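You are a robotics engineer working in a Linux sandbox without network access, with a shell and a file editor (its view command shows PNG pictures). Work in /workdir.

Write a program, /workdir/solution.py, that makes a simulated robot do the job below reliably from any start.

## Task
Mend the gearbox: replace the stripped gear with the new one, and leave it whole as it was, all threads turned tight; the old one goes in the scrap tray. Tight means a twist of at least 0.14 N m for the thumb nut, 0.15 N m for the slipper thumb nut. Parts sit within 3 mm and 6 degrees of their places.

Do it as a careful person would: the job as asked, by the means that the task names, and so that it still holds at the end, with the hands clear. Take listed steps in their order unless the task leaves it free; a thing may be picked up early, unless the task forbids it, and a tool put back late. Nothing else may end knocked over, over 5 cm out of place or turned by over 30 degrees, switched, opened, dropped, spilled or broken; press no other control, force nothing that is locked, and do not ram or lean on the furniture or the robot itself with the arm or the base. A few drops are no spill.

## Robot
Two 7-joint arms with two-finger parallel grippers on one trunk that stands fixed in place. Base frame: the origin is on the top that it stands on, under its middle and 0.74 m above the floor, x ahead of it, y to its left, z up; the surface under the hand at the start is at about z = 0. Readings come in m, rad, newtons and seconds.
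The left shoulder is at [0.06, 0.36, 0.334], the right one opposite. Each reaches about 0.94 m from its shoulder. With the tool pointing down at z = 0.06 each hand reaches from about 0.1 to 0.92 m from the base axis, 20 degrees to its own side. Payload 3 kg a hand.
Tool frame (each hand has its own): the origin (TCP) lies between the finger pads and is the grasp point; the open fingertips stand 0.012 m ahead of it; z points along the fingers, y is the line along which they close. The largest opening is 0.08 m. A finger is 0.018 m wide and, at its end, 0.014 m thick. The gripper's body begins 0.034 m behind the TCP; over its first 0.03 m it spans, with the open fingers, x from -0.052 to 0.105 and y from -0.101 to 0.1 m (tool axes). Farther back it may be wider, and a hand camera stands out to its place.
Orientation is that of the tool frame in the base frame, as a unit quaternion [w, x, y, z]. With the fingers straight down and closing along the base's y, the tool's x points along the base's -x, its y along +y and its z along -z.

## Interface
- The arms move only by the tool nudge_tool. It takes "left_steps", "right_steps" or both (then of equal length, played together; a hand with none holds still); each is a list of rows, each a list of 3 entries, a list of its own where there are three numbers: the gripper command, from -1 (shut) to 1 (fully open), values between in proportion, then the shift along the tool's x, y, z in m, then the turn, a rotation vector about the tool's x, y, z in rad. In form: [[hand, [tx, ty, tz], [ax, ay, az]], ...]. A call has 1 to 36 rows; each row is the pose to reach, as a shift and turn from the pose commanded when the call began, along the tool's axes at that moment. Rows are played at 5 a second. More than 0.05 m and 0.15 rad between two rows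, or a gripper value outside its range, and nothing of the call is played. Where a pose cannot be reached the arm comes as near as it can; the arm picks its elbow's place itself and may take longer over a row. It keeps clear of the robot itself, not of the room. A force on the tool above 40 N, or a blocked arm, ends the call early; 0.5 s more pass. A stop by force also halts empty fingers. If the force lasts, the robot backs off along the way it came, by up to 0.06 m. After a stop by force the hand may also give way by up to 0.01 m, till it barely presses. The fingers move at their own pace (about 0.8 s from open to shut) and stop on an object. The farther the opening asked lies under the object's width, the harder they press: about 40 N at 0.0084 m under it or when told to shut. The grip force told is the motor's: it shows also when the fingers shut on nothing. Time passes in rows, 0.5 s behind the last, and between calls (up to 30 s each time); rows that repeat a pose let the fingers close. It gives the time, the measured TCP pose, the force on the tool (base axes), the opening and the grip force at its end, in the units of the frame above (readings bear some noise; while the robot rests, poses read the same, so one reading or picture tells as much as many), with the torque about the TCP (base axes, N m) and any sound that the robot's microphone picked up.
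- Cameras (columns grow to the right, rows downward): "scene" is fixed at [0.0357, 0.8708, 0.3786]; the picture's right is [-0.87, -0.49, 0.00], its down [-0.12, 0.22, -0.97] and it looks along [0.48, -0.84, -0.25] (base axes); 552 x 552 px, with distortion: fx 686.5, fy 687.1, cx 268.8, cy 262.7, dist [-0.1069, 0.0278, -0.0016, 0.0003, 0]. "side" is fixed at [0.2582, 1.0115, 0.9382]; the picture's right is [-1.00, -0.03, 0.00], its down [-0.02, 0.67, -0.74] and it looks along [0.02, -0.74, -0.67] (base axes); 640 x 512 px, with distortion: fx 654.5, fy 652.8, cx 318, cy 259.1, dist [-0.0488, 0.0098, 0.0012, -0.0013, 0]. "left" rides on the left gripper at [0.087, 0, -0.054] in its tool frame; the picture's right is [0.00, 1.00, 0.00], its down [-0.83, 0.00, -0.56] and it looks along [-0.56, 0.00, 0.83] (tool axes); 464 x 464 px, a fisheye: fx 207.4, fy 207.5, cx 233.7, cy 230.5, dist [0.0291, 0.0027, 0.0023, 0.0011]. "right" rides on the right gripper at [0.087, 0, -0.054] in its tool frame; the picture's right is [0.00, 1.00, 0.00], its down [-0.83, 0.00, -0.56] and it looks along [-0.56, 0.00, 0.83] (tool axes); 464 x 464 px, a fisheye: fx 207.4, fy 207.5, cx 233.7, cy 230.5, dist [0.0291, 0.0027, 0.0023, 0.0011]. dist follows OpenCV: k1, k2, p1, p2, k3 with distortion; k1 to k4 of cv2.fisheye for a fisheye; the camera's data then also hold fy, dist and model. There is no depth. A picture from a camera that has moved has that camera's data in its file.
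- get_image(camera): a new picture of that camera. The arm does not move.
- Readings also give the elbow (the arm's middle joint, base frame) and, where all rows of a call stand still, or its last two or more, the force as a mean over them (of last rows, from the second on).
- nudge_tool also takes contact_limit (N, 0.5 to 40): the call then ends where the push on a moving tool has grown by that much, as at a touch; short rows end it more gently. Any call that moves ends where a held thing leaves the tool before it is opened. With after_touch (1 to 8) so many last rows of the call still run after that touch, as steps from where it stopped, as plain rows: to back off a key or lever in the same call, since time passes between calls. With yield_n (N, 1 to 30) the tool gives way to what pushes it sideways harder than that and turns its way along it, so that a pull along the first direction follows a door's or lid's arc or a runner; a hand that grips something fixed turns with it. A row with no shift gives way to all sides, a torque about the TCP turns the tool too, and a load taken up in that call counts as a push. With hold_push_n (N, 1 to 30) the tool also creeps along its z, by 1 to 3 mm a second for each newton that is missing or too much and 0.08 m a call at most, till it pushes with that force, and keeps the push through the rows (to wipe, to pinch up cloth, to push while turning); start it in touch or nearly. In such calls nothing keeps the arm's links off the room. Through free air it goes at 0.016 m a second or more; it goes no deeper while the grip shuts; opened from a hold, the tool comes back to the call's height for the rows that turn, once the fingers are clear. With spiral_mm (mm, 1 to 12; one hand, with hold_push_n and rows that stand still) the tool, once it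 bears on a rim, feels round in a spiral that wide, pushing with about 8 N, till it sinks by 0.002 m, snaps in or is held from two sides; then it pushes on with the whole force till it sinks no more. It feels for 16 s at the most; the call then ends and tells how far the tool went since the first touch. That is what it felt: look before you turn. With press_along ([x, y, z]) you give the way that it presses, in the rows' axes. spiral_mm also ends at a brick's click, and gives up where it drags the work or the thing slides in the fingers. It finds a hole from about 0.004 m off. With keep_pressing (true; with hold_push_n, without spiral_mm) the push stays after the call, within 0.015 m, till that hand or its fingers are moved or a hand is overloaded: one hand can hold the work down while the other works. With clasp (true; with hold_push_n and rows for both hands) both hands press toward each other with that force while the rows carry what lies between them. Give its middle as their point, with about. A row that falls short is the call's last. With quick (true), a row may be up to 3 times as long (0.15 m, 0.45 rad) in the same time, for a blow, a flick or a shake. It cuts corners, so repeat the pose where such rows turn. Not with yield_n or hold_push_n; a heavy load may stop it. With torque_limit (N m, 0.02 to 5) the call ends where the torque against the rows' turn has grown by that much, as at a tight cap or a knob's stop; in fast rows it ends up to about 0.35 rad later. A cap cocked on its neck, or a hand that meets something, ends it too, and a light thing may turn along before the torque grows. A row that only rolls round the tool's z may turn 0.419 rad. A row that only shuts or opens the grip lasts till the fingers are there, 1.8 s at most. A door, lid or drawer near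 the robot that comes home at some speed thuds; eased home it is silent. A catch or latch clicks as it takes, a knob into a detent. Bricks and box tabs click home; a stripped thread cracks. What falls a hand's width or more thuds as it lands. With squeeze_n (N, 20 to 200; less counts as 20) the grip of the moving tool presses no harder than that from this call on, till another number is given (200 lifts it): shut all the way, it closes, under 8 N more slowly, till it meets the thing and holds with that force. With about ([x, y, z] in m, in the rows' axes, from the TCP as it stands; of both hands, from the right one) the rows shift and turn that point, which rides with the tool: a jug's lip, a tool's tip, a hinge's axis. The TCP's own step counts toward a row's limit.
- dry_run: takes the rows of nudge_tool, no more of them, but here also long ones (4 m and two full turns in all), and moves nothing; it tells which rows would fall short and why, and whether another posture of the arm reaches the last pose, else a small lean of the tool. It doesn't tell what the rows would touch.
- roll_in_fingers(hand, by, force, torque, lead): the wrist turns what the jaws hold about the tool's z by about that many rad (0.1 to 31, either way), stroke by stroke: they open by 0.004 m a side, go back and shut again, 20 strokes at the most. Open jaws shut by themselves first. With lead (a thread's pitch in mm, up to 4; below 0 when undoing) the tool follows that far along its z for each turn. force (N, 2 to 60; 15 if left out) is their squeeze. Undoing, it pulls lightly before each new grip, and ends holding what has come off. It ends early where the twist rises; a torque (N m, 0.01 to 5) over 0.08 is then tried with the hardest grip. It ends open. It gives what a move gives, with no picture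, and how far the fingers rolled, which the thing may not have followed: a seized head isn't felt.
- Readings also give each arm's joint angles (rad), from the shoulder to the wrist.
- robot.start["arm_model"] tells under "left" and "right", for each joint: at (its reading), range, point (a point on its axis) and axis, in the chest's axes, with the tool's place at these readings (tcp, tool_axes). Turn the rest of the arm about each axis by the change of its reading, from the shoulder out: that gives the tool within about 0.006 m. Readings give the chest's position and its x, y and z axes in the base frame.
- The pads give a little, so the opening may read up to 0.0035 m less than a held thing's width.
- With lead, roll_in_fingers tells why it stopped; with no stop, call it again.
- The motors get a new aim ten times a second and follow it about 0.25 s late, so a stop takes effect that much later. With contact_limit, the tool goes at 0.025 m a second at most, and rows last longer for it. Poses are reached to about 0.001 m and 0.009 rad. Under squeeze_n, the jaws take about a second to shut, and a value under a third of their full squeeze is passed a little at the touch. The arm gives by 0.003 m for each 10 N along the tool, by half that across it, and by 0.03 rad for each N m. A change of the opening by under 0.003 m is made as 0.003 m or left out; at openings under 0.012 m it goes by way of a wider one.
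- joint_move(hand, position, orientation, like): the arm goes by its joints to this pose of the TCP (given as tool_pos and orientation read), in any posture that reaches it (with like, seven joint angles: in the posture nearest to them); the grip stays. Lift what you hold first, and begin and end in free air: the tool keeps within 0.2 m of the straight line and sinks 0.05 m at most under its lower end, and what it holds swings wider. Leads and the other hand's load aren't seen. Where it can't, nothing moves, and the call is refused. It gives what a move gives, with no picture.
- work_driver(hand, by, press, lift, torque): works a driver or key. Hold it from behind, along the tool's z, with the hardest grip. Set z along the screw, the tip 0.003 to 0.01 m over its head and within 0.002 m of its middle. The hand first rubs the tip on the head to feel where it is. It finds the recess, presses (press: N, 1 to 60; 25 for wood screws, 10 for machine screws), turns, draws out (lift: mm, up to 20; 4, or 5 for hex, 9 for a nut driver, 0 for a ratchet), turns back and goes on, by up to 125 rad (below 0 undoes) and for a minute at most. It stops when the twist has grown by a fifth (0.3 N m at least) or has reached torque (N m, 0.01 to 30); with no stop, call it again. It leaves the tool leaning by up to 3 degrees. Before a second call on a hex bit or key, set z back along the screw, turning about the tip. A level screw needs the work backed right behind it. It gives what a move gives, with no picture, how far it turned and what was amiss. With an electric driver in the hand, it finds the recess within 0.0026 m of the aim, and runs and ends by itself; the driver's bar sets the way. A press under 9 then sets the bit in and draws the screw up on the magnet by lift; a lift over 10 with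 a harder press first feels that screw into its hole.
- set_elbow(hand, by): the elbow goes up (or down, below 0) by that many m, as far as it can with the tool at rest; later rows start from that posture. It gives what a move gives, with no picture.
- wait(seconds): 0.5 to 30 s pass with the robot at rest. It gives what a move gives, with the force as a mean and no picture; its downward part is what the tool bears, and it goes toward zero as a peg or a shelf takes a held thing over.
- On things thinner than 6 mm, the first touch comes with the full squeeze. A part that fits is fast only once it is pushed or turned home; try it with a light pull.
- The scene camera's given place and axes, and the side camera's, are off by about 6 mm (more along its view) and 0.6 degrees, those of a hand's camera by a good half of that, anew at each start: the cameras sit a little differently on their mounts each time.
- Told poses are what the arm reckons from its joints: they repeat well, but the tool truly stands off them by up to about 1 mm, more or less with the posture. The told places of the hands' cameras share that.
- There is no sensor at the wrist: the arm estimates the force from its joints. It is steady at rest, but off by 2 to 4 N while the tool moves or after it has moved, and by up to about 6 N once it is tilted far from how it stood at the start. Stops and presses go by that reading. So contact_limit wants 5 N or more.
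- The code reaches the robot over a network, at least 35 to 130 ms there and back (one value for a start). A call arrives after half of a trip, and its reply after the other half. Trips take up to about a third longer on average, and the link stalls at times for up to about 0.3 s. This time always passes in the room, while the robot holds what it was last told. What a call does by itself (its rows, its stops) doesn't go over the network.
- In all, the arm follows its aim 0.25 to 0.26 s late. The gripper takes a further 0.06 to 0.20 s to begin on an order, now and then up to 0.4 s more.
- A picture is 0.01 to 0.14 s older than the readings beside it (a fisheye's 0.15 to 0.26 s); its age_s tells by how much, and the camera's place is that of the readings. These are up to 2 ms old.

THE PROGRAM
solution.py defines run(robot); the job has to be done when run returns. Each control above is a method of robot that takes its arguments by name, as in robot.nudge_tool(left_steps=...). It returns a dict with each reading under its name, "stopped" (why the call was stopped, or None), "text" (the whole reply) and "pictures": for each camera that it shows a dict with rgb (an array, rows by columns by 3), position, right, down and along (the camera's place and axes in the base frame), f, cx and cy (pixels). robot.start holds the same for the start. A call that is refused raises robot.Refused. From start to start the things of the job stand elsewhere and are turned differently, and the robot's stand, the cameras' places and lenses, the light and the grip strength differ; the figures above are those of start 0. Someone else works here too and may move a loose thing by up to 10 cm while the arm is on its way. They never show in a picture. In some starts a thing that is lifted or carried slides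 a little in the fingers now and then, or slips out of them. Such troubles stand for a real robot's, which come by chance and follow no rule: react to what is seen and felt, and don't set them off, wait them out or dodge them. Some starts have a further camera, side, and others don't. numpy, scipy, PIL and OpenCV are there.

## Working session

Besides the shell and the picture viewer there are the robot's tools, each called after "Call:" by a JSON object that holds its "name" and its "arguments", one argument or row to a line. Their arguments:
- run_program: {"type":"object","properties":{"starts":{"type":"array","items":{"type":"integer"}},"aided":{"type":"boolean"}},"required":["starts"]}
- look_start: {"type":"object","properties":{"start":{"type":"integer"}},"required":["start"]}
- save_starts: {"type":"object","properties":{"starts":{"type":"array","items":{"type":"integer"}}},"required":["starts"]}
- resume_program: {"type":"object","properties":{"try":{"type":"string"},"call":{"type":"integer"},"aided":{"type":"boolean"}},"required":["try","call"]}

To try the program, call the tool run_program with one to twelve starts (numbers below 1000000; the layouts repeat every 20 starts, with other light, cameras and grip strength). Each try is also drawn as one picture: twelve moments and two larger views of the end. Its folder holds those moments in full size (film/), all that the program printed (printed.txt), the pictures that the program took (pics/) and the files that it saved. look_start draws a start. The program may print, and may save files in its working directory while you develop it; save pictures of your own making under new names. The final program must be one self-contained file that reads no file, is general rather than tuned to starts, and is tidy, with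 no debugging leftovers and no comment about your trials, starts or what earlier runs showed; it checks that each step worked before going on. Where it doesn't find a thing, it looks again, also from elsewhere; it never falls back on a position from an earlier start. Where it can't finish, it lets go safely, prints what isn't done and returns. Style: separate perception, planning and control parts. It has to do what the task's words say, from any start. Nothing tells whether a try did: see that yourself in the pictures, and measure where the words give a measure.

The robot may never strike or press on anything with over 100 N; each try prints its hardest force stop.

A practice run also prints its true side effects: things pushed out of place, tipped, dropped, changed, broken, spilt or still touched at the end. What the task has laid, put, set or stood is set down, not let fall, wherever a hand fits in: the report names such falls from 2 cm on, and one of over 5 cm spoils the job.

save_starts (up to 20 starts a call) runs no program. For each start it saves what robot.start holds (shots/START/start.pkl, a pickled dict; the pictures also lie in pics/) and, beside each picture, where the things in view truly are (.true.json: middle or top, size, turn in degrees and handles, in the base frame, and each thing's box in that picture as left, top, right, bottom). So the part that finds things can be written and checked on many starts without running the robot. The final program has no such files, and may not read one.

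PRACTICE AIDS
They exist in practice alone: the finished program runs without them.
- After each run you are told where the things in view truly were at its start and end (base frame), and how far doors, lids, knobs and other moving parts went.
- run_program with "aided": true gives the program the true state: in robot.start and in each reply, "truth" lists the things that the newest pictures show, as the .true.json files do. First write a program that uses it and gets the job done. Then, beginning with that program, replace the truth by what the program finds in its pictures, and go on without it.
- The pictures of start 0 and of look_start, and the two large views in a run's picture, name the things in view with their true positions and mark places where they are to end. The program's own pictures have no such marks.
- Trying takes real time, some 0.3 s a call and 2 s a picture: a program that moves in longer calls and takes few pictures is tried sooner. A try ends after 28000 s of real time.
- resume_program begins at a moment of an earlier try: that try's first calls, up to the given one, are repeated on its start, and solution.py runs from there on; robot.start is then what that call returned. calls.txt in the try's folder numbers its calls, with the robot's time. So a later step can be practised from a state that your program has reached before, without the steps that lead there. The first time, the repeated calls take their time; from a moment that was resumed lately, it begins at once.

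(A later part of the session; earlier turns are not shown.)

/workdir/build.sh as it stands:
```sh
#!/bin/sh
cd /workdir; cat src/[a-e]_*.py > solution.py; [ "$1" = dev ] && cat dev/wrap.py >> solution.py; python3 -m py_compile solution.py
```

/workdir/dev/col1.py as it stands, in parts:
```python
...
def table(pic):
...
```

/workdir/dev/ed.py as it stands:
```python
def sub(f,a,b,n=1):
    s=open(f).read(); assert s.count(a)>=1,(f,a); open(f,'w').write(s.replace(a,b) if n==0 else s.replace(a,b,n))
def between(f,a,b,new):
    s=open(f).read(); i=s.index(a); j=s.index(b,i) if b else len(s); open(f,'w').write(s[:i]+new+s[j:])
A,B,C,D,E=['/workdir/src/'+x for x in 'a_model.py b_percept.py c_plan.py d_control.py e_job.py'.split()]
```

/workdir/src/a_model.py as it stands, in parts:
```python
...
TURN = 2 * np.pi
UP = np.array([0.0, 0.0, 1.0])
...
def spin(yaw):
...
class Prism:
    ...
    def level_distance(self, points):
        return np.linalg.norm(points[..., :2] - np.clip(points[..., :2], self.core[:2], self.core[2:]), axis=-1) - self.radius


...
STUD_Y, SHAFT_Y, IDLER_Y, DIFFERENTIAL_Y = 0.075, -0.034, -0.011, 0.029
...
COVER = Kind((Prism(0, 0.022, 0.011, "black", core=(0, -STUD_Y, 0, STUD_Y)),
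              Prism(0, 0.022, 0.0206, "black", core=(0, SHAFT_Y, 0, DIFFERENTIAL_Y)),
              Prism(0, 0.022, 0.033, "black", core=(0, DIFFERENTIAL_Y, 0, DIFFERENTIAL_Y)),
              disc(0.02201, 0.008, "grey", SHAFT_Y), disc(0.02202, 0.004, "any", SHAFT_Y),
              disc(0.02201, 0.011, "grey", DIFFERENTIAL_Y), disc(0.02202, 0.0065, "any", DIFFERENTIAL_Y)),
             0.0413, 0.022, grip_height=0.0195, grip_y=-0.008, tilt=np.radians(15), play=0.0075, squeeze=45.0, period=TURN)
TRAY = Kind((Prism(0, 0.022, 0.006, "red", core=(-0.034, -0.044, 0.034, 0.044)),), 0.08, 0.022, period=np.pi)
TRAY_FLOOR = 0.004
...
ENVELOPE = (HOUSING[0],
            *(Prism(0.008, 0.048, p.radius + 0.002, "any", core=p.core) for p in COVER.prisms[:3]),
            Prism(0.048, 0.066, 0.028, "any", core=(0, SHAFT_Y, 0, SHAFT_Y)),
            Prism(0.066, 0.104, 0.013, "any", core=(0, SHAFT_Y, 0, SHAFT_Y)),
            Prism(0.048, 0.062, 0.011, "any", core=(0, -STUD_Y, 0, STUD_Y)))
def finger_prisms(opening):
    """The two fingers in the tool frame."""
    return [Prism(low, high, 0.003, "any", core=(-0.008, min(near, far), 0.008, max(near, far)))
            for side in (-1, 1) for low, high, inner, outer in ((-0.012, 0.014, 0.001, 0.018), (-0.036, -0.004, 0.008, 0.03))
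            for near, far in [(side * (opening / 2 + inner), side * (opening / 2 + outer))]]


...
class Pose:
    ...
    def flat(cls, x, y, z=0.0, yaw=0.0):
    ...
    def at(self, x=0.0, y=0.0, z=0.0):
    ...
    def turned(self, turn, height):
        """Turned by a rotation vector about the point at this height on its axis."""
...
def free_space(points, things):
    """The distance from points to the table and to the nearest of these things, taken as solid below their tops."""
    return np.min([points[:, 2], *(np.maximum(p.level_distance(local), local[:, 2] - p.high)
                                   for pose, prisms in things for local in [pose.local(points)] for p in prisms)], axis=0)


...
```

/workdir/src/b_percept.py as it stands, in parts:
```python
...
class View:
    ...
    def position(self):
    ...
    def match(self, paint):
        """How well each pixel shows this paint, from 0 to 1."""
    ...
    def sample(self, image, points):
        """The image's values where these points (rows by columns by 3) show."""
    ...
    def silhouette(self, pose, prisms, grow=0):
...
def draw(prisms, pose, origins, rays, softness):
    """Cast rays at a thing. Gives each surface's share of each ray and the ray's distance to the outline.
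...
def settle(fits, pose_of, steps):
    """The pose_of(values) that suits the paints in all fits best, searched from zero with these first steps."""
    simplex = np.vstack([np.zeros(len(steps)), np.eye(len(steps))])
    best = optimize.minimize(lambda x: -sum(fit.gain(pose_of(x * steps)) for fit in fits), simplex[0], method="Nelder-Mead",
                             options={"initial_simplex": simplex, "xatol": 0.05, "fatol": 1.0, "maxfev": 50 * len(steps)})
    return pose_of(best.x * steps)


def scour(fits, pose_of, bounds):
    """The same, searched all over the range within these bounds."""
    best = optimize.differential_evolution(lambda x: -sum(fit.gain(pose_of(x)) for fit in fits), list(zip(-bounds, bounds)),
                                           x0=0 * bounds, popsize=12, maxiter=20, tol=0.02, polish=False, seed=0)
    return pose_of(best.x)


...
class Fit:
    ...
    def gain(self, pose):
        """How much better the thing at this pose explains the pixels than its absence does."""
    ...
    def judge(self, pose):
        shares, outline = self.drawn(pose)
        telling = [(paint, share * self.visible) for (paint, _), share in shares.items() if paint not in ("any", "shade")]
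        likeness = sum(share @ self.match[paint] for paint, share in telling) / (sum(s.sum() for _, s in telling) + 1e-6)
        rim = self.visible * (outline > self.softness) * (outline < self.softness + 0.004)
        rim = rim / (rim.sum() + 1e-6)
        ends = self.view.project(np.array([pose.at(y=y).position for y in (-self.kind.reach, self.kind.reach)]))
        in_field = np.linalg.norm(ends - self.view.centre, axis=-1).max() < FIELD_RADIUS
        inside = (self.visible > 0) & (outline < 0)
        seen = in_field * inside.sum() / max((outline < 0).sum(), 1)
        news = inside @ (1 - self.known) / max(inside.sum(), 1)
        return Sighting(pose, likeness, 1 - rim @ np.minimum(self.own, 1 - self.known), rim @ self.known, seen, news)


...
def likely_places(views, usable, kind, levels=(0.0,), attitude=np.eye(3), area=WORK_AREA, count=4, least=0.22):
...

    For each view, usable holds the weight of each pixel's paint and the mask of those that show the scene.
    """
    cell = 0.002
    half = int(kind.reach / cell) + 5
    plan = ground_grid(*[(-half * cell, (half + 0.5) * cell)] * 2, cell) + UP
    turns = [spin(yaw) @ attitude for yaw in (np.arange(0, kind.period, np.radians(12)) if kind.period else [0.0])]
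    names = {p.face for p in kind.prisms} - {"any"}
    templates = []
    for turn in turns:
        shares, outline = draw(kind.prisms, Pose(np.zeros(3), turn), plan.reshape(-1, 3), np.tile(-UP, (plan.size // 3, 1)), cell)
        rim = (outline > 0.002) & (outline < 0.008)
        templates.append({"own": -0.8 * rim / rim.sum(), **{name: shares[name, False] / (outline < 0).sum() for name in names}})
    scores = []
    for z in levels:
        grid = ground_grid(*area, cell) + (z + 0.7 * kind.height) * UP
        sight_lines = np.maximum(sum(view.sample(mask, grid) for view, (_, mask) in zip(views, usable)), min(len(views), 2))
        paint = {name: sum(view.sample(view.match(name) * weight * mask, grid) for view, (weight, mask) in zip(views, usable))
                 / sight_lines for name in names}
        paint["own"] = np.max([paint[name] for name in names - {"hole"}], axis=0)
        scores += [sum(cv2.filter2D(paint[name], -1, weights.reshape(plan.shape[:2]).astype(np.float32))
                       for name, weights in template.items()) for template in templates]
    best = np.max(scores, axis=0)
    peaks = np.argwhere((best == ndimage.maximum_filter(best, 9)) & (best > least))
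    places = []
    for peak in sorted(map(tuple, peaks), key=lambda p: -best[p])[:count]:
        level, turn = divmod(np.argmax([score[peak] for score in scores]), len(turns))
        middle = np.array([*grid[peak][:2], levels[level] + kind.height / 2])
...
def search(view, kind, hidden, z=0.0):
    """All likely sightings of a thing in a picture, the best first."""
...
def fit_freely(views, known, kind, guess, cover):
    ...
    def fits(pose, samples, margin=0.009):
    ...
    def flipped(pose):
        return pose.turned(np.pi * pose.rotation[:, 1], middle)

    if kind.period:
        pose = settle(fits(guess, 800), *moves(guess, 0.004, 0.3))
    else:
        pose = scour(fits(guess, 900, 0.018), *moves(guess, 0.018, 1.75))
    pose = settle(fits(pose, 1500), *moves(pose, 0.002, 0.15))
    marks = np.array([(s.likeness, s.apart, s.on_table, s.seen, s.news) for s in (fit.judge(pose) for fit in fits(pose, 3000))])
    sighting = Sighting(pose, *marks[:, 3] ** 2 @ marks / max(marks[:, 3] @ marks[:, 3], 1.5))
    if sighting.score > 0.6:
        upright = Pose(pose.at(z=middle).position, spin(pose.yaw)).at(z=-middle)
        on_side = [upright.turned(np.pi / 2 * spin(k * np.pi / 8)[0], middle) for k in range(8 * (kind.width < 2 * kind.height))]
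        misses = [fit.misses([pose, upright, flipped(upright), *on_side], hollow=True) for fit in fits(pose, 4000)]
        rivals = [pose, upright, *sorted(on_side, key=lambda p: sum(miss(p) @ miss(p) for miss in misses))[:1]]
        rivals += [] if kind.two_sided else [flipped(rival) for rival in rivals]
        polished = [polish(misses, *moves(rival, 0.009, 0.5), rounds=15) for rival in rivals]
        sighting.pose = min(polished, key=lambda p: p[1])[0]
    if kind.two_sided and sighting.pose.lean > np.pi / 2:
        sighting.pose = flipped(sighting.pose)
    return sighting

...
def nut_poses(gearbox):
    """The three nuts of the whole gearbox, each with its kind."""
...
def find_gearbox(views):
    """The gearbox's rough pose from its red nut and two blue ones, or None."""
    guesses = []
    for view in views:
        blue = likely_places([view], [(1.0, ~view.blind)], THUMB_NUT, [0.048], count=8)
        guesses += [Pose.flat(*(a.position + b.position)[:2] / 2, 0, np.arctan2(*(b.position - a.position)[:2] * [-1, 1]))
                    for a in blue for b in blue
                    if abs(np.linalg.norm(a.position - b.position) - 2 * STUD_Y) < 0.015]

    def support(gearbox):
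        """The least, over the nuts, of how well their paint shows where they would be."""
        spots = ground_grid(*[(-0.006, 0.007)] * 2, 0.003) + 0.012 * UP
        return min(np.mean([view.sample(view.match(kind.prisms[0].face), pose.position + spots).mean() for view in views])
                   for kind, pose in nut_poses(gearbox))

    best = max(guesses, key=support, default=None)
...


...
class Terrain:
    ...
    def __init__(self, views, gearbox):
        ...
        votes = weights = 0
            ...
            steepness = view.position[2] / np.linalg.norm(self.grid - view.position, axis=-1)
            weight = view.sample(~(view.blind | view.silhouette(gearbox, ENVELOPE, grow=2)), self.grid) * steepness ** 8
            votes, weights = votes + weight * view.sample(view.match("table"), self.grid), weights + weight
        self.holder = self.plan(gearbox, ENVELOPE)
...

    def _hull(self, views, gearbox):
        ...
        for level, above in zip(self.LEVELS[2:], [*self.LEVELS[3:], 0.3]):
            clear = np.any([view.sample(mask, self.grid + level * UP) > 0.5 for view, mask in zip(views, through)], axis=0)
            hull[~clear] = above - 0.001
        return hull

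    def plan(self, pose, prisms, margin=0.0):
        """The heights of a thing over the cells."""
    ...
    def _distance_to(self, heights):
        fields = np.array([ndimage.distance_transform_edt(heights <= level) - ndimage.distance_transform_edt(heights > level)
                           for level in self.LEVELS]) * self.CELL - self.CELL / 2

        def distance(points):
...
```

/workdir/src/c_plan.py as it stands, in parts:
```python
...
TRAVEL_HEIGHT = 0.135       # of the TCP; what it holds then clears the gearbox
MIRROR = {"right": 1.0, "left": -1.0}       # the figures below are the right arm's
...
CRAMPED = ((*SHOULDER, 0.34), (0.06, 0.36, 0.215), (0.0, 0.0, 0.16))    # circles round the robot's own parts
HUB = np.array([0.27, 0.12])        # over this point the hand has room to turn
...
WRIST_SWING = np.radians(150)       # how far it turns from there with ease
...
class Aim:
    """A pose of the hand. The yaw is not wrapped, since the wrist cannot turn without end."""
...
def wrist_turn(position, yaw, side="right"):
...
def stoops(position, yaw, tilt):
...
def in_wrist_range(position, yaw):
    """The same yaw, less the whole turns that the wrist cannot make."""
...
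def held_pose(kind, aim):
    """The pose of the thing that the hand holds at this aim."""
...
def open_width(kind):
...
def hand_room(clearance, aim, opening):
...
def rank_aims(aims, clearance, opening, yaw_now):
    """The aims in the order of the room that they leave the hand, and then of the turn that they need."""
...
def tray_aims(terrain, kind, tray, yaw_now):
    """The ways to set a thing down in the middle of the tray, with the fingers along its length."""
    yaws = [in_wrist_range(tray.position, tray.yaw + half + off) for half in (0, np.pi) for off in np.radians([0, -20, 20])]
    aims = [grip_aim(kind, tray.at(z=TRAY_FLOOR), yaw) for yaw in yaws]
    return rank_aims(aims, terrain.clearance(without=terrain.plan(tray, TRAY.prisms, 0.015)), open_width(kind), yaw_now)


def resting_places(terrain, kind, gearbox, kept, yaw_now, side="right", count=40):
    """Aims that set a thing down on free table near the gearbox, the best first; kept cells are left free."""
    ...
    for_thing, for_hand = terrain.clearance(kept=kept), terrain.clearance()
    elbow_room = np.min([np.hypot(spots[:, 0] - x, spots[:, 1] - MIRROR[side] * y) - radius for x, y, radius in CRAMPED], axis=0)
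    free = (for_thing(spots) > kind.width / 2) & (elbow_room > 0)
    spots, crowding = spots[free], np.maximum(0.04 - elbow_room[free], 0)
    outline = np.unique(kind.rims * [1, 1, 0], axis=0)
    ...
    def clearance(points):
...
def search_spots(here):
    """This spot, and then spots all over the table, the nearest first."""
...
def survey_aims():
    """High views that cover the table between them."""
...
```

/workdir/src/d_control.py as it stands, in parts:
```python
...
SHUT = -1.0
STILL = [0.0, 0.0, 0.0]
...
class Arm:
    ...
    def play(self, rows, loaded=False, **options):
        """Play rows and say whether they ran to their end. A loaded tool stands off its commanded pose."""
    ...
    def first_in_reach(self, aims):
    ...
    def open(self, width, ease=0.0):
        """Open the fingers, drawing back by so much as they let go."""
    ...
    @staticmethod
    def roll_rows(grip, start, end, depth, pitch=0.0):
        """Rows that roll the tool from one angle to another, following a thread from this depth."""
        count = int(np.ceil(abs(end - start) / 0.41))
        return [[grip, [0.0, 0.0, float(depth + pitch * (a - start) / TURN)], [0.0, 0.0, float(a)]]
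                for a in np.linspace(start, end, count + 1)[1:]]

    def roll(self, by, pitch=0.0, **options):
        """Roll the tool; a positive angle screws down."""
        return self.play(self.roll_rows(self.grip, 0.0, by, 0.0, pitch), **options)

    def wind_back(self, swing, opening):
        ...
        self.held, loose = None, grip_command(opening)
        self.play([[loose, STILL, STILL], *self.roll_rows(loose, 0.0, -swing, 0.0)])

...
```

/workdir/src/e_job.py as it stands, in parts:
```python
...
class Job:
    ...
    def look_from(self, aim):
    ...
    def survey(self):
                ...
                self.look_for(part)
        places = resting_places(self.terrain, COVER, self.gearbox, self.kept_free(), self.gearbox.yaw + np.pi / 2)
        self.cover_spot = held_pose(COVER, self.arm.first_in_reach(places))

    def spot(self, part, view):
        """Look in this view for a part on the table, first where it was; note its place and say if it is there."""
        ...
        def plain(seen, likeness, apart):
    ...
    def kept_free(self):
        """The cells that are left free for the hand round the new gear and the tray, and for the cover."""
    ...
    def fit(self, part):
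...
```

```bash
cd /workdir && cat > dev/tidy1.py <<'EOF'
import sys; sys.path.insert(0,'dev')
from ed import *
sub(A,'''        return np.linalg.norm(points[..., :2] - np.clip(points[..., :2], self.core[:2], self.core[2:]), axis=-1) - self.radius
''','''        plan = points[..., :2]
        return np.linalg.norm(plan - np.clip(plan, self.core[:2], self.core[2:]), axis=-1) - self.radius
''')
sub(A,'''tilt=np.radians(15), play=0.0075, squeeze=45.0, period=TURN)''','''tilt=np.radians(15), play=0.0075, squeeze=45.0,
             period=TURN)''')
sub(A,'''            for side in (-1, 1) for low, high, inner, outer in ((-0.012''','''            for side in (-1, 1)
            for low, high, inner, outer in ((-0.012''')
sub(A,'''    return np.min([points[:, 2], *(np.maximum(p.level_distance(local), local[:, 2] - p.high)
                                   for pose, prisms in things for local in [pose.local(points)] for p in prisms)], axis=0)
''','''    gaps = [np.maximum(p.level_distance(local), local[:, 2] - p.high)
            for pose, prisms in things for local in [pose.local(points)] for p in prisms]
    return np.min([points[:, 2], *gaps], axis=0)
''')
sub(B,'''    best = optimize.minimize(lambda x: -sum(fit.gain(pose_of(x * steps)) for fit in fits), simplex[0], method="Nelder-Mead",
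                             options={"initial_simplex": simplex, "xatol": 0.05, "fatol": 1.0, "maxfev": 50 * len(steps)})
''','''    options = {"initial_simplex": simplex, "xatol": 0.05, "fatol": 1.0, "maxfev": 50 * len(steps)}
    best = optimize.minimize(lambda x: -sum(fit.gain(pose_of(x * steps)) for fit in fits), simplex[0],
                             method="Nelder-Mead", options=options)
''')
sub(B,'''    best = optimize.differential_evolution(lambda x: -sum(fit.gain(pose_of(x)) for fit in fits), list(zip(-bounds, bounds)),
                                           x0=0 * bounds, popsize=12, maxiter=20, tol=0.02, polish=False, seed=0)
''','''    best = optimize.differential_evolution(
        lambda x: -sum(fit.gain(pose_of(x)) for fit in fits), list(zip(-bounds, bounds)),
        x0=0 * bounds, popsize=12, maxiter=20, tol=0.02, polish=False, seed=0)
''')
sub(B,'''        telling = [(paint, share * self.visible) for (paint, _), share in shares.items() if paint not in ("any", "shade")]
        likeness = sum(share @ self.match[paint] for paint, share in telling) / (sum(s.sum() for _, s in telling) + 1e-6)
''','''        telling = [(paint, share * self.visible) for (paint, _), share in shares.items()
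                   if paint not in ("any", "shade")]
        area = sum(share.sum() for _, share in telling)
        likeness = sum(share @ self.match[paint] for paint, share in telling) / (area + 1e-6)
''')
sub(B,'''    templates = []
    for turn in turns:
        shares, outline = draw(kind.prisms, Pose(np.zeros(3), turn), plan.reshape(-1, 3), np.tile(-UP, (plan.size // 3, 1)), cell)
        rim = (outline > 0.002) & (outline < 0.008)
        templates.append({"own": -0.8 * rim / rim.sum(), **{name: shares[name, False] / (outline < 0).sum() for name in names}})
''','''    downward, templates = np.tile(-UP, (plan.size // 3, 1)), []
    for turn in turns:
        shares, outline = draw(kind.prisms, Pose(np.zeros(3), turn), plan.reshape(-1, 3), downward, cell)
        rim = (outline > 0.002) & (outline < 0.008)
        templates.append({"own": -0.8 * rim / rim.sum(),
                          **{name: shares[name, False] / (outline < 0).sum() for name in names}})
''')
sub(B,'''        sight_lines = np.maximum(sum(view.sample(mask, grid) for view, (_, mask) in zip(views, usable)), min(len(views), 2))
        paint = {name: sum(view.sample(view.match(name) * weight * mask, grid) for view, (weight, mask) in zip(views, usable))
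                 / sight_lines for name in names}
''','''        sight_lines = sum(view.sample(mask, grid) for view, (_, mask) in zip(views, usable))
        sight_lines = np.maximum(sight_lines, min(len(views), 2))
        paint = {name: sum(view.sample(view.match(name) * weight * mask, grid)
                           for view, (weight, mask) in zip(views, usable)) / sight_lines for name in names}
''')
sub(B,'''    marks = np.array([(s.likeness, s.apart, s.on_table, s.seen, s.news) for s in (fit.judge(pose) for fit in fits(pose, 3000))])
''','''    judged = [fit.judge(pose) for fit in fits(pose, 3000)]
    marks = np.array([(s.likeness, s.apart, s.on_table, s.seen, s.news) for s in judged])
''')
sub(B,'''        on_side = [upright.turned(np.pi / 2 * spin(k * np.pi / 8)[0], middle) for k in range(8 * (kind.width < 2 * kind.height))]
''','''        on_side = [upright.turned(np.pi / 2 * spin(k * np.pi / 8)[0], middle) for k in range(8)
                   if kind.width < 2 * kind.height]
''')
sub(B,'''        guesses += [Pose.flat(*(a.position + b.position)[:2] / 2, 0, np.arctan2(*(b.position - a.position)[:2] * [-1, 1]))
                    for a in blue for b in blue
                    if abs(np.linalg.norm(a.position - b.position) - 2 * STUD_Y) < 0.015]
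''','''        guesses += [Pose.flat(*(a + b)[:2] / 2, 0, np.arctan2(*(b - a)[:2] * [-1, 1]))
                    for a, b in product([nut.position for nut in blue], repeat=2)
                    if abs(np.linalg.norm(a - b) - 2 * STUD_Y) < 0.015]
''')
sub(B,'''        return min(np.mean([view.sample(view.match(kind.prisms[0].face), pose.position + spots).mean() for view in views])
                   for kind, pose in nut_poses(gearbox))
''','''        return min(np.mean([view.sample(view.match(kind.prisms[0].face), pose.position + spots).mean()
                            for view in views]) for kind, pose in nut_poses(gearbox))
''')
sub(B,'''            weight = view.sample(~(view.blind | view.silhouette(gearbox, ENVELOPE, grow=2)), self.grid) * steepness ** 8
''','''            weight = view.sample(~(view.blind | view.silhouette(gearbox, ENVELOPE, grow=2)), self.grid) * steepness ** 8
''')
sub(B,'''            clear = np.any([view.sample(mask, self.grid + level * UP) > 0.5 for view, mask in zip(views, through)], axis=0)
            hull[~clear] = above - 0.001
''','''            clear = [view.sample(mask, self.grid + level * UP) > 0.5 for view, mask in zip(views, through)]
            hull[~np.any(clear, axis=0)] = above - 0.001
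''')
sub(B,'''        fields = np.array([ndimage.distance_transform_edt(heights <= level) - ndimage.distance_transform_edt(heights > level)
                           for level in self.LEVELS]) * self.CELL - self.CELL / 2
''','''        fields = np.array([ndimage.distance_transform_edt(low) - ndimage.distance_transform_edt(~low)
                           for low in (heights <= level for level in self.LEVELS)]) * self.CELL - self.CELL / 2
''')
sub(C,'''    yaws = [in_wrist_range(tray.position, tray.yaw + half + off) for half in (0, np.pi) for off in np.radians([0, -20, 20])]
''','''    yaws = [in_wrist_range(tray.position, tray.yaw + half + off)
            for half in (0, np.pi) for off in np.radians([0, -20, 20])]
''')
sub(C,'''    return rank_aims(aims, terrain.clearance(without=terrain.plan(tray, TRAY.prisms, 0.015)), open_width(kind), yaw_now)
''','''    return rank_aims(aims, terrain.clearance(without=terrain.plan(tray, TRAY.prisms, 0.015)), open_width(kind), yaw_now)
''')
sub(C,'''    elbow_room = np.min([np.hypot(spots[:, 0] - x, spots[:, 1] - MIRROR[side] * y) - radius for x, y, radius in CRAMPED], axis=0)
''','''    elbow_room = np.min([np.hypot(spots[:, 0] - x, spots[:, 1] - MIRROR[side] * y) - radius
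                         for x, y, radius in CRAMPED], axis=0)
''')
open(D,'a').write('\n\n')
EOF
python3 dev/tidy1.py && ./build.sh && python3 dev/lint.py | tr '\n' ';'; echo; awk 'length>120{print FILENAME":"FNR": "$0}' src/*.py
```

```text
unused def run 1691;long lines >120: 19 max 132;967 123;968 129;979 124;983 126;1014 123;1143 121;1185 132;1190 129;1215 122;1246 125;1273 122;1333 125;1361 130;1377 124;1420 122;1434 121;1503 127;1611 122;1665 122;
src/c_plan.py:178:         awkward = 0.15 * abs(tilt) + 3 * max(abs(wrist_turn(waist, yaw)) - WRIST_SWING, 0) + 1.5 * stoops(waist, yaw, tilt)
src/c_plan.py:179:         cramped = -np.interp(hand_room(clearance, aim, open_width(gripped)), (-0.05, 0.0, 0.0015, 0.01), (-25.0, 0.0, 0.4, 0.55))
src/c_plan.py:190:     """The pose in which the other hand takes an upturned thing from the hand at the giving pose, and the kind as then held.
src/c_plan.py:194:     held = replace(kind, tilt=0.0, grip_height=max(kind.waist + 0.007, 0.014), grip_y=kind.grip_y - 0.022 * bool(kind.period))
src/c_plan.py:225:     return [Aim(gearbox.at(y=y, z=TRAVEL_HEIGHT).position, in_wrist_range(gearbox.position, gearbox.yaw + np.radians(yaw)))
src/d_control.py:126:         """Turn the upper arm back, with the hand empty and high up, where it has crept round toward the joints' ends."""
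src/d_control.py:168:         self.reading = self.robot.joint_move(hand=self.side, position=pose.position.tolist(), orientation=[w, x, y, z], like=joints)
src/d_control.py:173:         return self.play([[self.grip, [0.0, 0.0, z], STILL] for z in np.linspace(0, by, int(abs(by) / 0.01) + 2)[1:]], **options)
src/d_control.py:198:         """In the air, a part that has only shifted in the fingers still counts as held, so that it is put down gently."""
src/d_control.py:229:         self.play([[loose, STILL, STILL], *self.roll_rows(loose, 0.0, -swing, 0.0), [SHUT, STILL, [0.0, 0.0, float(-swing)]],
src/e_job.py:14: MEETING = Aim(np.array([0.44, 0.0, 0.38]), -np.pi / 2, np.pi / 2)    # of the right hand when it passes a part to the left
src/e_job.py:74:             views += [self.look_from(Aim(aim.position + [0, nudge, abs(nudge)], aim.yaw, aim.tilt)) for aim in survey_aims()]
src/e_job.py:102:         found = [s for s in found if plain(s, 0.55, 0.65)] or [s for s in search(view, part.kind, hidden) if plain(s, 0.65, 0.87)]
src/e_job.py:118:         views = chain(map(self.look_from, filter(self.arm.route, survey_aims())), *map(self.views_round, search_spots(HUB)))
src/e_job.py:161:         return pose is not None and (np.abs(self.tray.place.local(pose.at(z=0.008).position)) < [0.03, 0.04, 0.021]).all()
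src/e_job.py:175:         return sum(self.terrain.plan(pose, kind.prisms, margin) for pose, kind, margin in wanted if pose is not None) > 0
src/e_job.py:244:             aim = self.arm.first_in_reach(resting_places(self.terrain, kind, self.gearbox, self.kept_free(), self.arm.aim.yaw))
src/e_job.py:352:         return np.linalg.norm(off[:2]) < 0.004 and pose.lean < 0.17 and -0.004 < off[2] < (0.012 if part.pitch else 0.004)
src/e_job.py:406:                 aim = left.first_in_reach(resting_places(self.terrain, kind, self.gearbox, self.kept_free(), 0.0, "left"))
```

```bash
cd /workdir && cat > dev/tidy2.py <<'EOF'
import sys; sys.path.insert(0,'dev')
from ed import *
sub(C,'''        awkward = 0.15 * abs(tilt) + 3 * max(abs(wrist_turn(waist, yaw)) - WRIST_SWING, 0) + 1.5 * stoops(waist, yaw, tilt)
        cramped = -np.interp(hand_room(clearance, aim, open_width(gripped)), (-0.05, 0.0, 0.0015, 0.01), (-25.0, 0.0, 0.4, 0.55))
''','''        overturn = max(abs(wrist_turn(waist, yaw)) - WRIST_SWING, 0)
        awkward = 0.15 * abs(tilt) + 3 * overturn + 1.5 * stoops(waist, yaw, tilt)
        room = hand_room(clearance, aim, open_width(gripped))
        cramped = -np.interp(room, (-0.05, 0.0, 0.0015, 0.01), (-25.0, 0.0, 0.4, 0.55))
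''')
sub(C,'''"""The pose in which the other hand takes an upturned thing from the hand at the giving pose, and the kind as then held.''',
'''"""The pose in which the other hand takes an upturned thing from the giving one, and the kind as then held.''')
sub(C,'''    held = replace(kind, tilt=0.0, grip_height=max(kind.waist + 0.007, 0.014), grip_y=kind.grip_y - 0.022 * bool(kind.period))
''','''    held = replace(kind, tilt=0.0, grip_height=max(kind.waist + 0.007, 0.014),
                   grip_y=kind.grip_y - 0.022 * bool(kind.period))
''')
sub(C,'''    return [Aim(gearbox.at(y=y, z=TRAVEL_HEIGHT).position, in_wrist_range(gearbox.position, gearbox.yaw + np.radians(yaw)))
''','''    return [Aim(gearbox.at(y=y, z=TRAVEL_HEIGHT).position,
                in_wrist_range(gearbox.position, gearbox.yaw + np.radians(yaw)))
''')
sub(D,'''"""Turn the upper arm back, with the hand empty and high up, where it has crept round toward the joints' ends."""''',
'''"""Where the upper arm has crept round toward its stop, turn it back with the hand empty and high up."""''')
sub(D,'''        self.reading = self.robot.joint_move(hand=self.side, position=pose.position.tolist(), orientation=[w, x, y, z], like=joints)
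''','''        self.reading = self.robot.joint_move(hand=self.side, position=pose.position.tolist(),
                                             orientation=[w, x, y, z], like=joints)
''')
sub(D,'''        return self.play([[self.grip, [0.0, 0.0, z], STILL] for z in np.linspace(0, by, int(abs(by) / 0.01) + 2)[1:]], **options)
''','''        depths = np.linspace(0, by, int(abs(by) / 0.01) + 2)[1:]
        return self.play([[self.grip, [0.0, 0.0, z], STILL] for z in depths], **options)
''')
sub(D,'''"""In the air, a part that has only shifted in the fingers still counts as held, so that it is put down gently."""''',
'''"""In the air, a part that has only shifted in the fingers still counts as held, to be put down gently."""''')
sub(D,'''        self.play([[loose, STILL, STILL], *self.roll_rows(loose, 0.0, -swing, 0.0), [SHUT, STILL, [0.0, 0.0, float(-swing)]],
                   *self.roll_rows(SHUT, -swing, 0.0, 0.0, pitch)], loaded=True, squeeze_n=squeeze)
''','''        back = [[loose, STILL, STILL], *self.roll_rows(loose, 0.0, -swing)]
        forth = [[SHUT, STILL, [0.0, 0.0, float(-swing)]], *self.roll_rows(SHUT, -swing, 0.0, pitch)]
        self.play(back + forth, loaded=True, squeeze_n=squeeze)
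''')
sub(D,'''    def roll_rows(grip, start, end, depth, pitch=0.0):
        """Rows that roll the tool from one angle to another, following a thread from this depth."""''',
'''    def roll_rows(grip, start, end, pitch=0.0):
        """Rows that roll the tool from one angle to another, following a thread of this pitch."""''')
sub(D,'float(depth + pitch * (a - start) / TURN)','float(pitch * (a - start) / TURN)')
sub(D,'self.roll_rows(self.grip, 0.0, by, 0.0, pitch)','self.roll_rows(self.grip, 0.0, by, pitch)')
sub(D,'*self.roll_rows(loose, 0.0, -swing, 0.0)])','*self.roll_rows(loose, 0.0, -swing)])')
sub(E,'''-np.pi / 2, np.pi / 2)    # of the right hand when it passes a part to the left''','''-np.pi / 2, np.pi / 2)    # of the right hand when it passes a part over''')
sub(E,'''            views += [self.look_from(Aim(aim.position + [0, nudge, abs(nudge)], aim.yaw, aim.tilt)) for aim in survey_aims()]
''','''            views += [self.look_from(replace(aim, position=aim.position + [0, nudge, abs(nudge)]))
                      for aim in survey_aims()]
''')
sub(E,'''        found = [s for s in found if plain(s, 0.55, 0.65)] or [s for s in search(view, part.kind, hidden) if plain(s, 0.65, 0.87)]
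''','''        found = ([s for s in found if plain(s, 0.55, 0.65)]
                 or [s for s in search(view, part.kind, hidden) if plain(s, 0.65, 0.87)])
''')
sub(E,'''        views = chain(map(self.look_from, filter(self.arm.route, survey_aims())), *map(self.views_round, search_spots(HUB)))
        if not any(self.spot(part, view) for view in views):
''','''        high = map(self.look_from, filter(self.arm.route, survey_aims()))
        if not any(self.spot(part, view) for view in chain(high, *map(self.views_round, search_spots(HUB)))):
''')
sub(E,'''        return pose is not None and (np.abs(self.tray.place.local(pose.at(z=0.008).position)) < [0.03, 0.04, 0.021]).all()
''','''        inside = (0.03, 0.04, 0.021)
        return pose is not None and (np.abs(self.tray.place.local(pose.at(z=0.008).position)) < inside).all()
''')
sub(E,'''        return sum(self.terrain.plan(pose, kind.prisms, margin) for pose, kind, margin in wanted if pose is not None) > 0
''','''        return sum(self.terrain.plan(pose, kind.prisms, margin)
                   for pose, kind, margin in wanted if pose is not None) > 0

    def resting_aim(self, arm, kind, yaw_now):
        """The best aim within this arm's reach for setting a thing down on the table."""
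        return arm.first_in_reach(resting_places(self.terrain, kind, self.gearbox, self.kept_free(), yaw_now, arm.side))
''')
sub(E,'''        places = resting_places(self.terrain, COVER, self.gearbox, self.kept_free(), self.gearbox.yaw + np.pi / 2)
        self.cover_spot = held_pose(COVER, self.arm.first_in_reach(places))
''','''        self.cover_spot = held_pose(COVER, self.resting_aim(self.arm, COVER, self.gearbox.yaw + np.pi / 2))
''')
sub(E,'''self.arm.first_in_reach(resting_places(self.terrain, kind, self.gearbox, self.kept_free(), self.arm.aim.yaw))''','''self.resting_aim(self.arm, kind, self.arm.aim.yaw)''')
sub(E,'''left.first_in_reach(resting_places(self.terrain, kind, self.gearbox, self.kept_free(), 0.0, "left"))''','''self.resting_aim(left, kind, 0.0)''')
sub(E,'''        return np.linalg.norm(off[:2]) < 0.004 and pose.lean < 0.17 and -0.004 < off[2] < (0.012 if part.pitch else 0.004)
''','''        highest = 0.012 if part.pitch else 0.004
        return np.linalg.norm(off[:2]) < 0.004 and pose.lean < 0.17 and -0.004 < off[2] < highest
''')
EOF
python3 dev/tidy2.py && ./build.sh && python3 dev/lint.py | tr '\n' ';'; echo; grep -n "roll_rows" src/*.py; grep -n "self.shut()" dev/*.py | head -3; cat dev/t_common.py | head -40; ls dev
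```

```text
unused def run 1706;long lines >120: 0 max 120;
src/d_control.py:213:    def roll_rows(grip, start, end, pitch=0.0):
src/d_control.py:221:        return self.play(self.roll_rows(self.grip, 0.0, by, pitch), **options)
src/d_control.py:226:        self.play([[loose, STILL, STILL], *self.roll_rows(loose, 0.0, -swing)])
src/d_control.py:231:        back = [[loose, STILL, STILL], *self.roll_rows(loose, 0.0, -swing)]
src/d_control.py:232:        forth = [[SHUT, STILL, [0.0, 0.0, float(-swing)]], *self.roll_rows(SHUT, -swing, 0.0, pitch)]
dev/p4.py:12:                _PLAN['now']=None; held=self.held; _glide(self,S[0]); self.open(0.08); self.shut(); self.held=held; _log('INJECT drop',p[0].name,_mm(S[0].position)); self.check_hold()
import sys,pickle,glob,json,time
exec(''.join(open(f).read() for f in sorted(glob.glob('/workdir/src/[a-e]_*.py'))))
np.set_printoptions(precision=4,suppress=True)
def load(f): return pickle.load(open(f if f.endswith('.pkl') else f'/workdir/runs/{f}.pkl','rb'))
PCOL={'table':(90,70,40),'red':(255,0,0),'blue':(0,0,255),'green':(0,255,0),'orange':(255,170,0),'brown':(255,0,255),'grey':(200,200,200),'black':(0,120,120)}
def classes(v):
    M=np.stack([v.match(p) for p in PCOL]); C=np.array(list(PCOL.values()))
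    return (C[M.argmax(0)]*M.max(0)[...,None]).astype(np.uint8)
def overlay(rgb,v,kind,pose,s=1):
    m=v.silhouette(pose,kind.prisms).astype(np.uint8); im=rgb.copy(); im[(cv2.dilate(m,np.ones((3,3)))-m)>0]=(0,255,255); return im
def grid(ims,cols,name='t1.png',s=1):
    ims=list(ims)+[np.zeros_like(ims[0])]*(-len(ims)%cols)
    im=np.vstack([np.hstack(ims[i:i+cols]) for i in range(0,len(ims),cols)])
    cv2.imwrite('/workdir/'+name,cv2.resize(im,None,fx=s,fy=s,interpolation=cv2.INTER_AREA if s<1 else cv2.INTER_NEAREST)[...,::-1])

def S(s): return f'({s.pose.position[0]*1e3:.1f},{s.pose.position[1]*1e3:.1f},{np.degrees(s.pose.yaw):.0f}) L{s.likeness:.2f} A{s.apart:.2f} T{s.on_table:.2f} S{s.seen:.2f}'
def mkview(p,cam):
    q=p['tool_q']; return View(p,cam,Pose(np.array(p['tool_pos']),Rotation.from_quat([*q[1:],q[0]]).as_matrix()),p['opening'])
def terrain_image(T,marks=()):
    H=np.maximum(T.fixed,T.loose*T.LOW); im=cv2.applyColorMap((np.sqrt(H/0.3)*255).astype(np.uint8),cv2.COLORMAP_TURBO)[...,::-1].copy(); im[H==0]=(230,230,230)
    for m,c in marks: im[m>0]=c
    return im[::-1,::-1]
base.py
camutil.py
col1.py
drops.py
e1.py
e10.py
e2.py
e3.py
e4.py
e5.py
e6.py
e7.py
e8.py
e9.py
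ed.py
fk.py
lint.py
p1.py
p2.py
p3.py
p4.py
p5.py
p6.py
p7.py
p8.py
probe.sh
rec.py
sum.py
t1.py
t10.py
t11.py
t12.py
t13.py
t14.py
t15.py
t16.py
t17.py
t18.py
t19.py
t2.py
t3.py
t4.py
t5.py
t6.py
t7.py
t8.py
t9.py
t_common.py
t_drop.py
tidy1.py
tidy2.py
v1.py
wrap.py
```

```bash
cd /workdir && sed -i 's/self.shut();/self.shut(20);/' dev/p4.py && sed -i '$ s/.*/SEED,NDROP,FLIPS=3,2,1/' dev/p4.py && mkdir -p keep/src_033 && cp src/*.py keep/src_033/ && cat dev/probe.sh && dev/probe.sh dev/p4.py && tail -3 solution.py
```

```text
#!/bin/sh
# usage: probe.sh file.py  -> solution.py = dev build + probe (which redefines run)
cd /workdir; ./build.sh dev; cat "$1" >> solution.py; python3 -m py_compile solution.py
    _PLAN['flips']=[(['pressure plate','inner slipper plate','gear cover'][_rng.integers(3)],'off')] if FLIPS else []; _PLAN['first']=FLIPS>1
    _log('PLAN',_PLAN); _run2(robot)
SEED,NDROP,FLIPS=3,2,1
```

Call:
{"name": "run_program", "arguments": {
  "starts": [122,124,132,133],
  "aided": true
}}

```text
start 122: the program ran to its end; ended at 1723 s after 1164 calls; force stops 0; side effects: none; picture: runs/033_start122/film.png
truly, at the start (base frame, m): differential gear middle [0.31, 0.194, 0.034], turned -90.0 degrees; new gear middle [0.373, 0.014, 0.009], turned -7.0 degrees; gear cover middle [0.31, 0.165, 0.037], turned -90.0 degrees; slipper spur gear middle [0.31, 0.131, 0.062], turned -90.0 degrees; pressure plate middle [0.31, 0.131, 0.071], turned -90.0 degrees; slipper spring middle [0.31, 0.131, 0.083], turned -90.0 degrees; thumb nut middle [0.31, 0.24, 0.055], turned -90.0 degrees; thumb nut middle [0.31, 0.09, 0.055], turned -90.0 degrees; slipper thumb nut middle [0.31, 0.131, 0.097], turned -90.0 degrees; scrap tray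 top [0.126, 0.023, 0.004], turned -165.0 degrees; gearbox leaflet middle [0.565, 0.112, 0.133], turned -85.0 degrees; orange t-shirt middle [0.601, 0.59, 0.039], its own corners (two of the hem, then the upper outer ends) [[0.682, 0.585, 0.006], [0.606, 0.567, 0.005], [0.585, 0.688, 0.005], [0.662, 0.517, 0.007]], the middle of its top edge [0.511, 0.643, 0.005], 17% lying open; laundry tub middle [0.61, 0.6, 0.045], turned -90.0 degrees
truly, at the end (base frame, m): differential gear middle [0.31, 0.194, 0.034], turned -90.0 degrees; new gear middle [0.31, 0.154, 0.031], turned 83.0 degrees; gear cover middle [0.31, 0.165, 0.037], turned -90.0 degrees; slipper spur gear middle [0.31, 0.131, 0.062], turned -94.0 degrees; pressure plate middle [0.31, 0.131, 0.071], turned -93.0 degrees; slipper spring middle [0.31, 0.131, 0.083], turned -109.0 degrees; thumb nut middle [0.31, 0.24, 0.055], turned 146.0 degrees; thumb nut middle [0.31, 0.09, 0.055], turned 38.0 degrees; slipper thumb nut middle [0.31, 0.131, 0.097], turned -126.0 degrees; stripped gear middle [0.125, 0.023, 0.013], turned -96.0 degrees; scrap tray top [0.126, 0.023, 0.004], turned -165.0 degrees; gearbox leaflet middle [0.565, 0.112, 0.133], turned -85.0 degrees; scrap tray middle [0.126, 0.023, 0.011], turned -165.0 degrees; black lead middle [0.335, -0.194, 0.003]; white lead middle [0.245, -0.194, 0.003]; red lead middle [0.425, -0.194, 0.003]
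Stopped: the slipper thumb nut does not come tight.
Not done: fit the slipper thumb nut; check the result.

start 124: the program ran to its end; ended at 1800 s after 1171 calls; force stops 0; side effects: none; picture: runs/033_start124/film.png
truly, at the start (base frame, m): differential gear middle [0.31, 0.194, 0.034], turned -90.0 degrees; new gear middle [0.334, -0.125, 0.009], turned -105.0 degrees; gear cover middle [0.31, 0.165, 0.037], turned -90.0 degrees; inner slipper plate middle [0.31, 0.131, 0.053], turned -90.0 degrees; slipper spur gear middle [0.31, 0.131, 0.062], turned -90.0 degrees; pressure plate middle [0.31, 0.131, 0.071], turned -90.0 degrees; slipper spring middle [0.31, 0.131, 0.083], turned -90.0 degrees; thumb nut middle [0.31, 0.24, 0.055], turned -90.0 degrees; thumb nut middle [0.31, 0.09, 0.055], turned -90.0 degrees; slipper thumb nut middle [0.31, 0.131, 0.097], turned -90.0 degrees; scrap tray top [0.156, 0.082, 0.004], turned -75.0 degrees; gearbox leaflet middle [0.494, 0.112, 0.133], turned -89.0 degrees; orange t-shirt middle [0.601, 0.59, 0.039], its own corners (two of the hem, then the upper outer ends) [[0.681, 0.586, 0.006], [0.606, 0.567, 0.005], [0.584, 0.689, 0.005], [0.662, 0.517, 0.007]], the middle of its top edge [0.511, 0.643, 0.005], 17% lying open; laundry tub middle [0.61, 0.6, 0.045], turned -90.0 degrees; red lead middle [0.425, -0.194, 0.003]; black lead middle [0.335, -0.194, 0.003]
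truly, at the end (base frame, m): differential gear middle [0.31, 0.194, 0.034], turned -100.0 degrees; new gear middle [0.31, 0.154, 0.031], turned -44.0 degrees; gear cover middle [0.31, 0.165, 0.037], turned -90.0 degrees; inner slipper plate middle [0.31, 0.131, 0.053], turned -105.0 degrees; slipper spur gear middle [0.31, 0.131, 0.062], turned -93.0 degrees; pressure plate middle [0.31, 0.131, 0.071], turned -94.0 degrees; slipper spring middle [0.31, 0.131, 0.083], turned 117.0 degrees; thumb nut middle [0.31, 0.24, 0.055], turned 153.0 degrees; thumb nut middle [0.31, 0.09, 0.055], turned -77.0 degrees; slipper thumb nut middle [0.31, 0.131, 0.097], turned 157.0 degrees; stripped gear middle [0.155, 0.082, 0.013], turned -165.0 degrees; scrap tray top [0.156, 0.082, 0.004], turned -75.0 degrees; gearbox leaflet middle [0.494, 0.112, 0.133], turned -89.0 degrees; scrap tray middle [0.156, 0.082, 0.011], turned -75.0 degrees; black lead middle [0.335, -0.194, 0.003]; white lead middle [0.245, -0.194, 0.003]
Stopped: the slipper thumb nut does not take the thread.
Not done: fit the slipper thumb nut; check the result.

start 132: the program ran to its end; ended at 2117 s after 1127 calls; force stops 2, the hardest at 40 N; side effects: none; picture: runs/033_start132/film.png
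truly, at the start (base frame, m): differential gear middle [0.31, 0.194, 0.034], turned -90.0 degrees; new gear middle [0.234, 0.068, 0.009], turned 153.0 degrees; gear cover middle [0.31, 0.165, 0.037], turned -90.0 degrees; slipper spur gear middle [0.31, 0.131, 0.062], turned -90.0 degrees; pressure plate middle [0.31, 0.131, 0.071], turned -90.0 degrees; slipper spring middle [0.31, 0.131, 0.083], turned -90.0 degrees; thumb nut middle [0.31, 0.24, 0.055], turned -90.0 degrees; thumb nut middle [0.31, 0.09, 0.055], turned -90.0 degrees; slipper thumb nut middle [0.31, 0.131, 0.097], turned -90.0 degrees; scrap tray top [0.431, 0.205, 0.004], turned 103.0 degrees; gearbox leaflet middle [0.604, 0.115, 0.133], turned -93.0 degrees; orange t-shirt middle [0.601, 0.59, 0.039], its own corners (two of the hem, then the upper outer ends) [[0.682, 0.585, 0.006], [0.606, 0.567, 0.005], [0.585, 0.688, 0.005], [0.662, 0.517, 0.007]], the middle of its top edge [0.511, 0.643, 0.005], 17% lying open; laundry tub middle [0.61, 0.6, 0.045], turned -90.0 degrees; scrap tray middle [0.431, 0.205, 0.011], turned 103.0 degrees; red lead middle [0.425, -0.194, 0.003]; black lead middle [0.335, -0.194, 0.003]
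truly, at the end (base frame, m): differential gear middle [0.31, 0.194, 0.034], turned -89.0 degrees; new gear middle [0.159, 0.03, 0.009], turned 165.0 degrees; gear cover middle [0.299, -0.09, 0.011], turned -165.0 degrees; inner slipper plate middle [0.39, 0.019, 0.005], turned -30.0 degrees; slipper spur gear middle [0.319, 0.35, 0.004], turned -60.0 degrees; pressure plate middle [0.27, -0.01, 0.005], turned 136.0 degrees; slipper spring middle [0.37, 0.31, 0.007], turned -90.0 degrees; thumb nut middle [0.4, 0.34, 0.007], turned -37.0 degrees; thumb nut middle [0.2, 0.0, 0.007], turned -48.0 degrees; slipper thumb nut middle [0.33, 0.011, 0.007], turned -6.0 degrees; stripped gear middle [0.432, 0.204, 0.013], turned 33.0 degrees; scrap tray top [0.431, 0.205, 0.004], turned 103.0 degrees; red plug middle [0.447, -0.27, 0.006], turned -179.0 degrees; red plug middle [0.403, -0.27, 0.006], turned -179.0 degrees; red lead middle [0.425, -0.194, 0.003]; black plug middle [0.357, -0.27, 0.006], turned -179.0 degrees
Stopped: the new gear could not be set upright.
Not done: fit the new gear; fit the gear cover; fit the thumb nut by the slipper; fit the thumb nut by the differential; fit the inner slipper plate; fit the spur gear; fit the pressure plate; fit the slipper spring; fit the slipper thumb nut; check the result.

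start 133: the program ran to its end; ended at 1426 s after 780 calls; force stops 0; side effects: none; picture: runs/033_start133/film.png
truly, at the start (base frame, m): differential gear middle [0.31, 0.194, 0.034], turned -90.0 degrees; new gear middle [0.241, -0.114, 0.009], turned 14.0 degrees; gear cover middle [0.31, 0.165, 0.037], turned -90.0 degrees; inner slipper plate middle [0.31, 0.131, 0.053], turned -90.0 degrees; slipper spur gear middle [0.31, 0.131, 0.062], turned -90.0 degrees; pressure plate middle [0.31, 0.131, 0.071], turned -90.0 degrees; slipper spring middle [0.31, 0.131, 0.083], turned -90.0 degrees; thumb nut middle [0.31, 0.24, 0.055], turned -90.0 degrees; thumb nut middle [0.31, 0.09, 0.055], turned -90.0 degrees; slipper thumb nut middle [0.31, 0.131, 0.097], turned -90.0 degrees; scrap tray top [0.452, -0.047, 0.004], turned -88.0 degrees; gearbox leaflet middle [0.614, 0.152, 0.133], turned -89.0 degrees; orange t-shirt middle [0.601, 0.59, 0.039], its own corners (two of the hem, then the upper outer ends) [[0.682, 0.585, 0.006], [0.606, 0.567, 0.005], [0.585, 0.688, 0.005], [0.662, 0.517, 0.007]], the middle of its top edge [0.511, 0.643, 0.005], 17% lying open; laundry tub middle [0.61, 0.6, 0.045], turned -90.0 degrees; scrap tray middle [0.452, -0.047, 0.011], turned -88.0 degrees; red lead middle [0.425, -0.194, 0.003]
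truly, at the end (base frame, m): differential gear middle [0.31, 0.194, 0.034], turned -90.0 degrees; new gear middle [0.31, 0.154, 0.031], turned 29.0 degrees; gear cover middle [0.31, 0.165, 0.037], turned -90.0 degrees; inner slipper plate middle [0.31, 0.131, 0.053], turned -77.0 degrees; slipper spur gear middle [0.31, 0.131, 0.062], turned -92.0 degrees; pressure plate middle [0.31, 0.131, 0.071], turned 74.0 degrees; slipper spring middle [0.311, 0.13, 0.083], turned -72.0 degrees; thumb nut middle [0.31, 0.24, 0.055], turned 166.0 degrees; thumb nut middle [0.31, 0.09, 0.055], turned -32.0 degrees; slipper thumb nut middle [0.31, 0.131, 0.097], turned 120.0 degrees; stripped gear middle [0.453, -0.047, 0.013], turned -178.0 degrees; scrap tray top [0.452, -0.047, 0.004], turned -88.0 degrees; scrap tray middle [0.452, -0.047, 0.011], turned -88.0 degrees; red lead middle [0.425, -0.194, 0.003]; black lead middle [0.335, -0.194, 0.003]; gearbox leaflet middle [0.614, 0.152, 0.133], turned -89.0 degrees
The gearbox is mended and the stripped gear is in the scrap tray.
```

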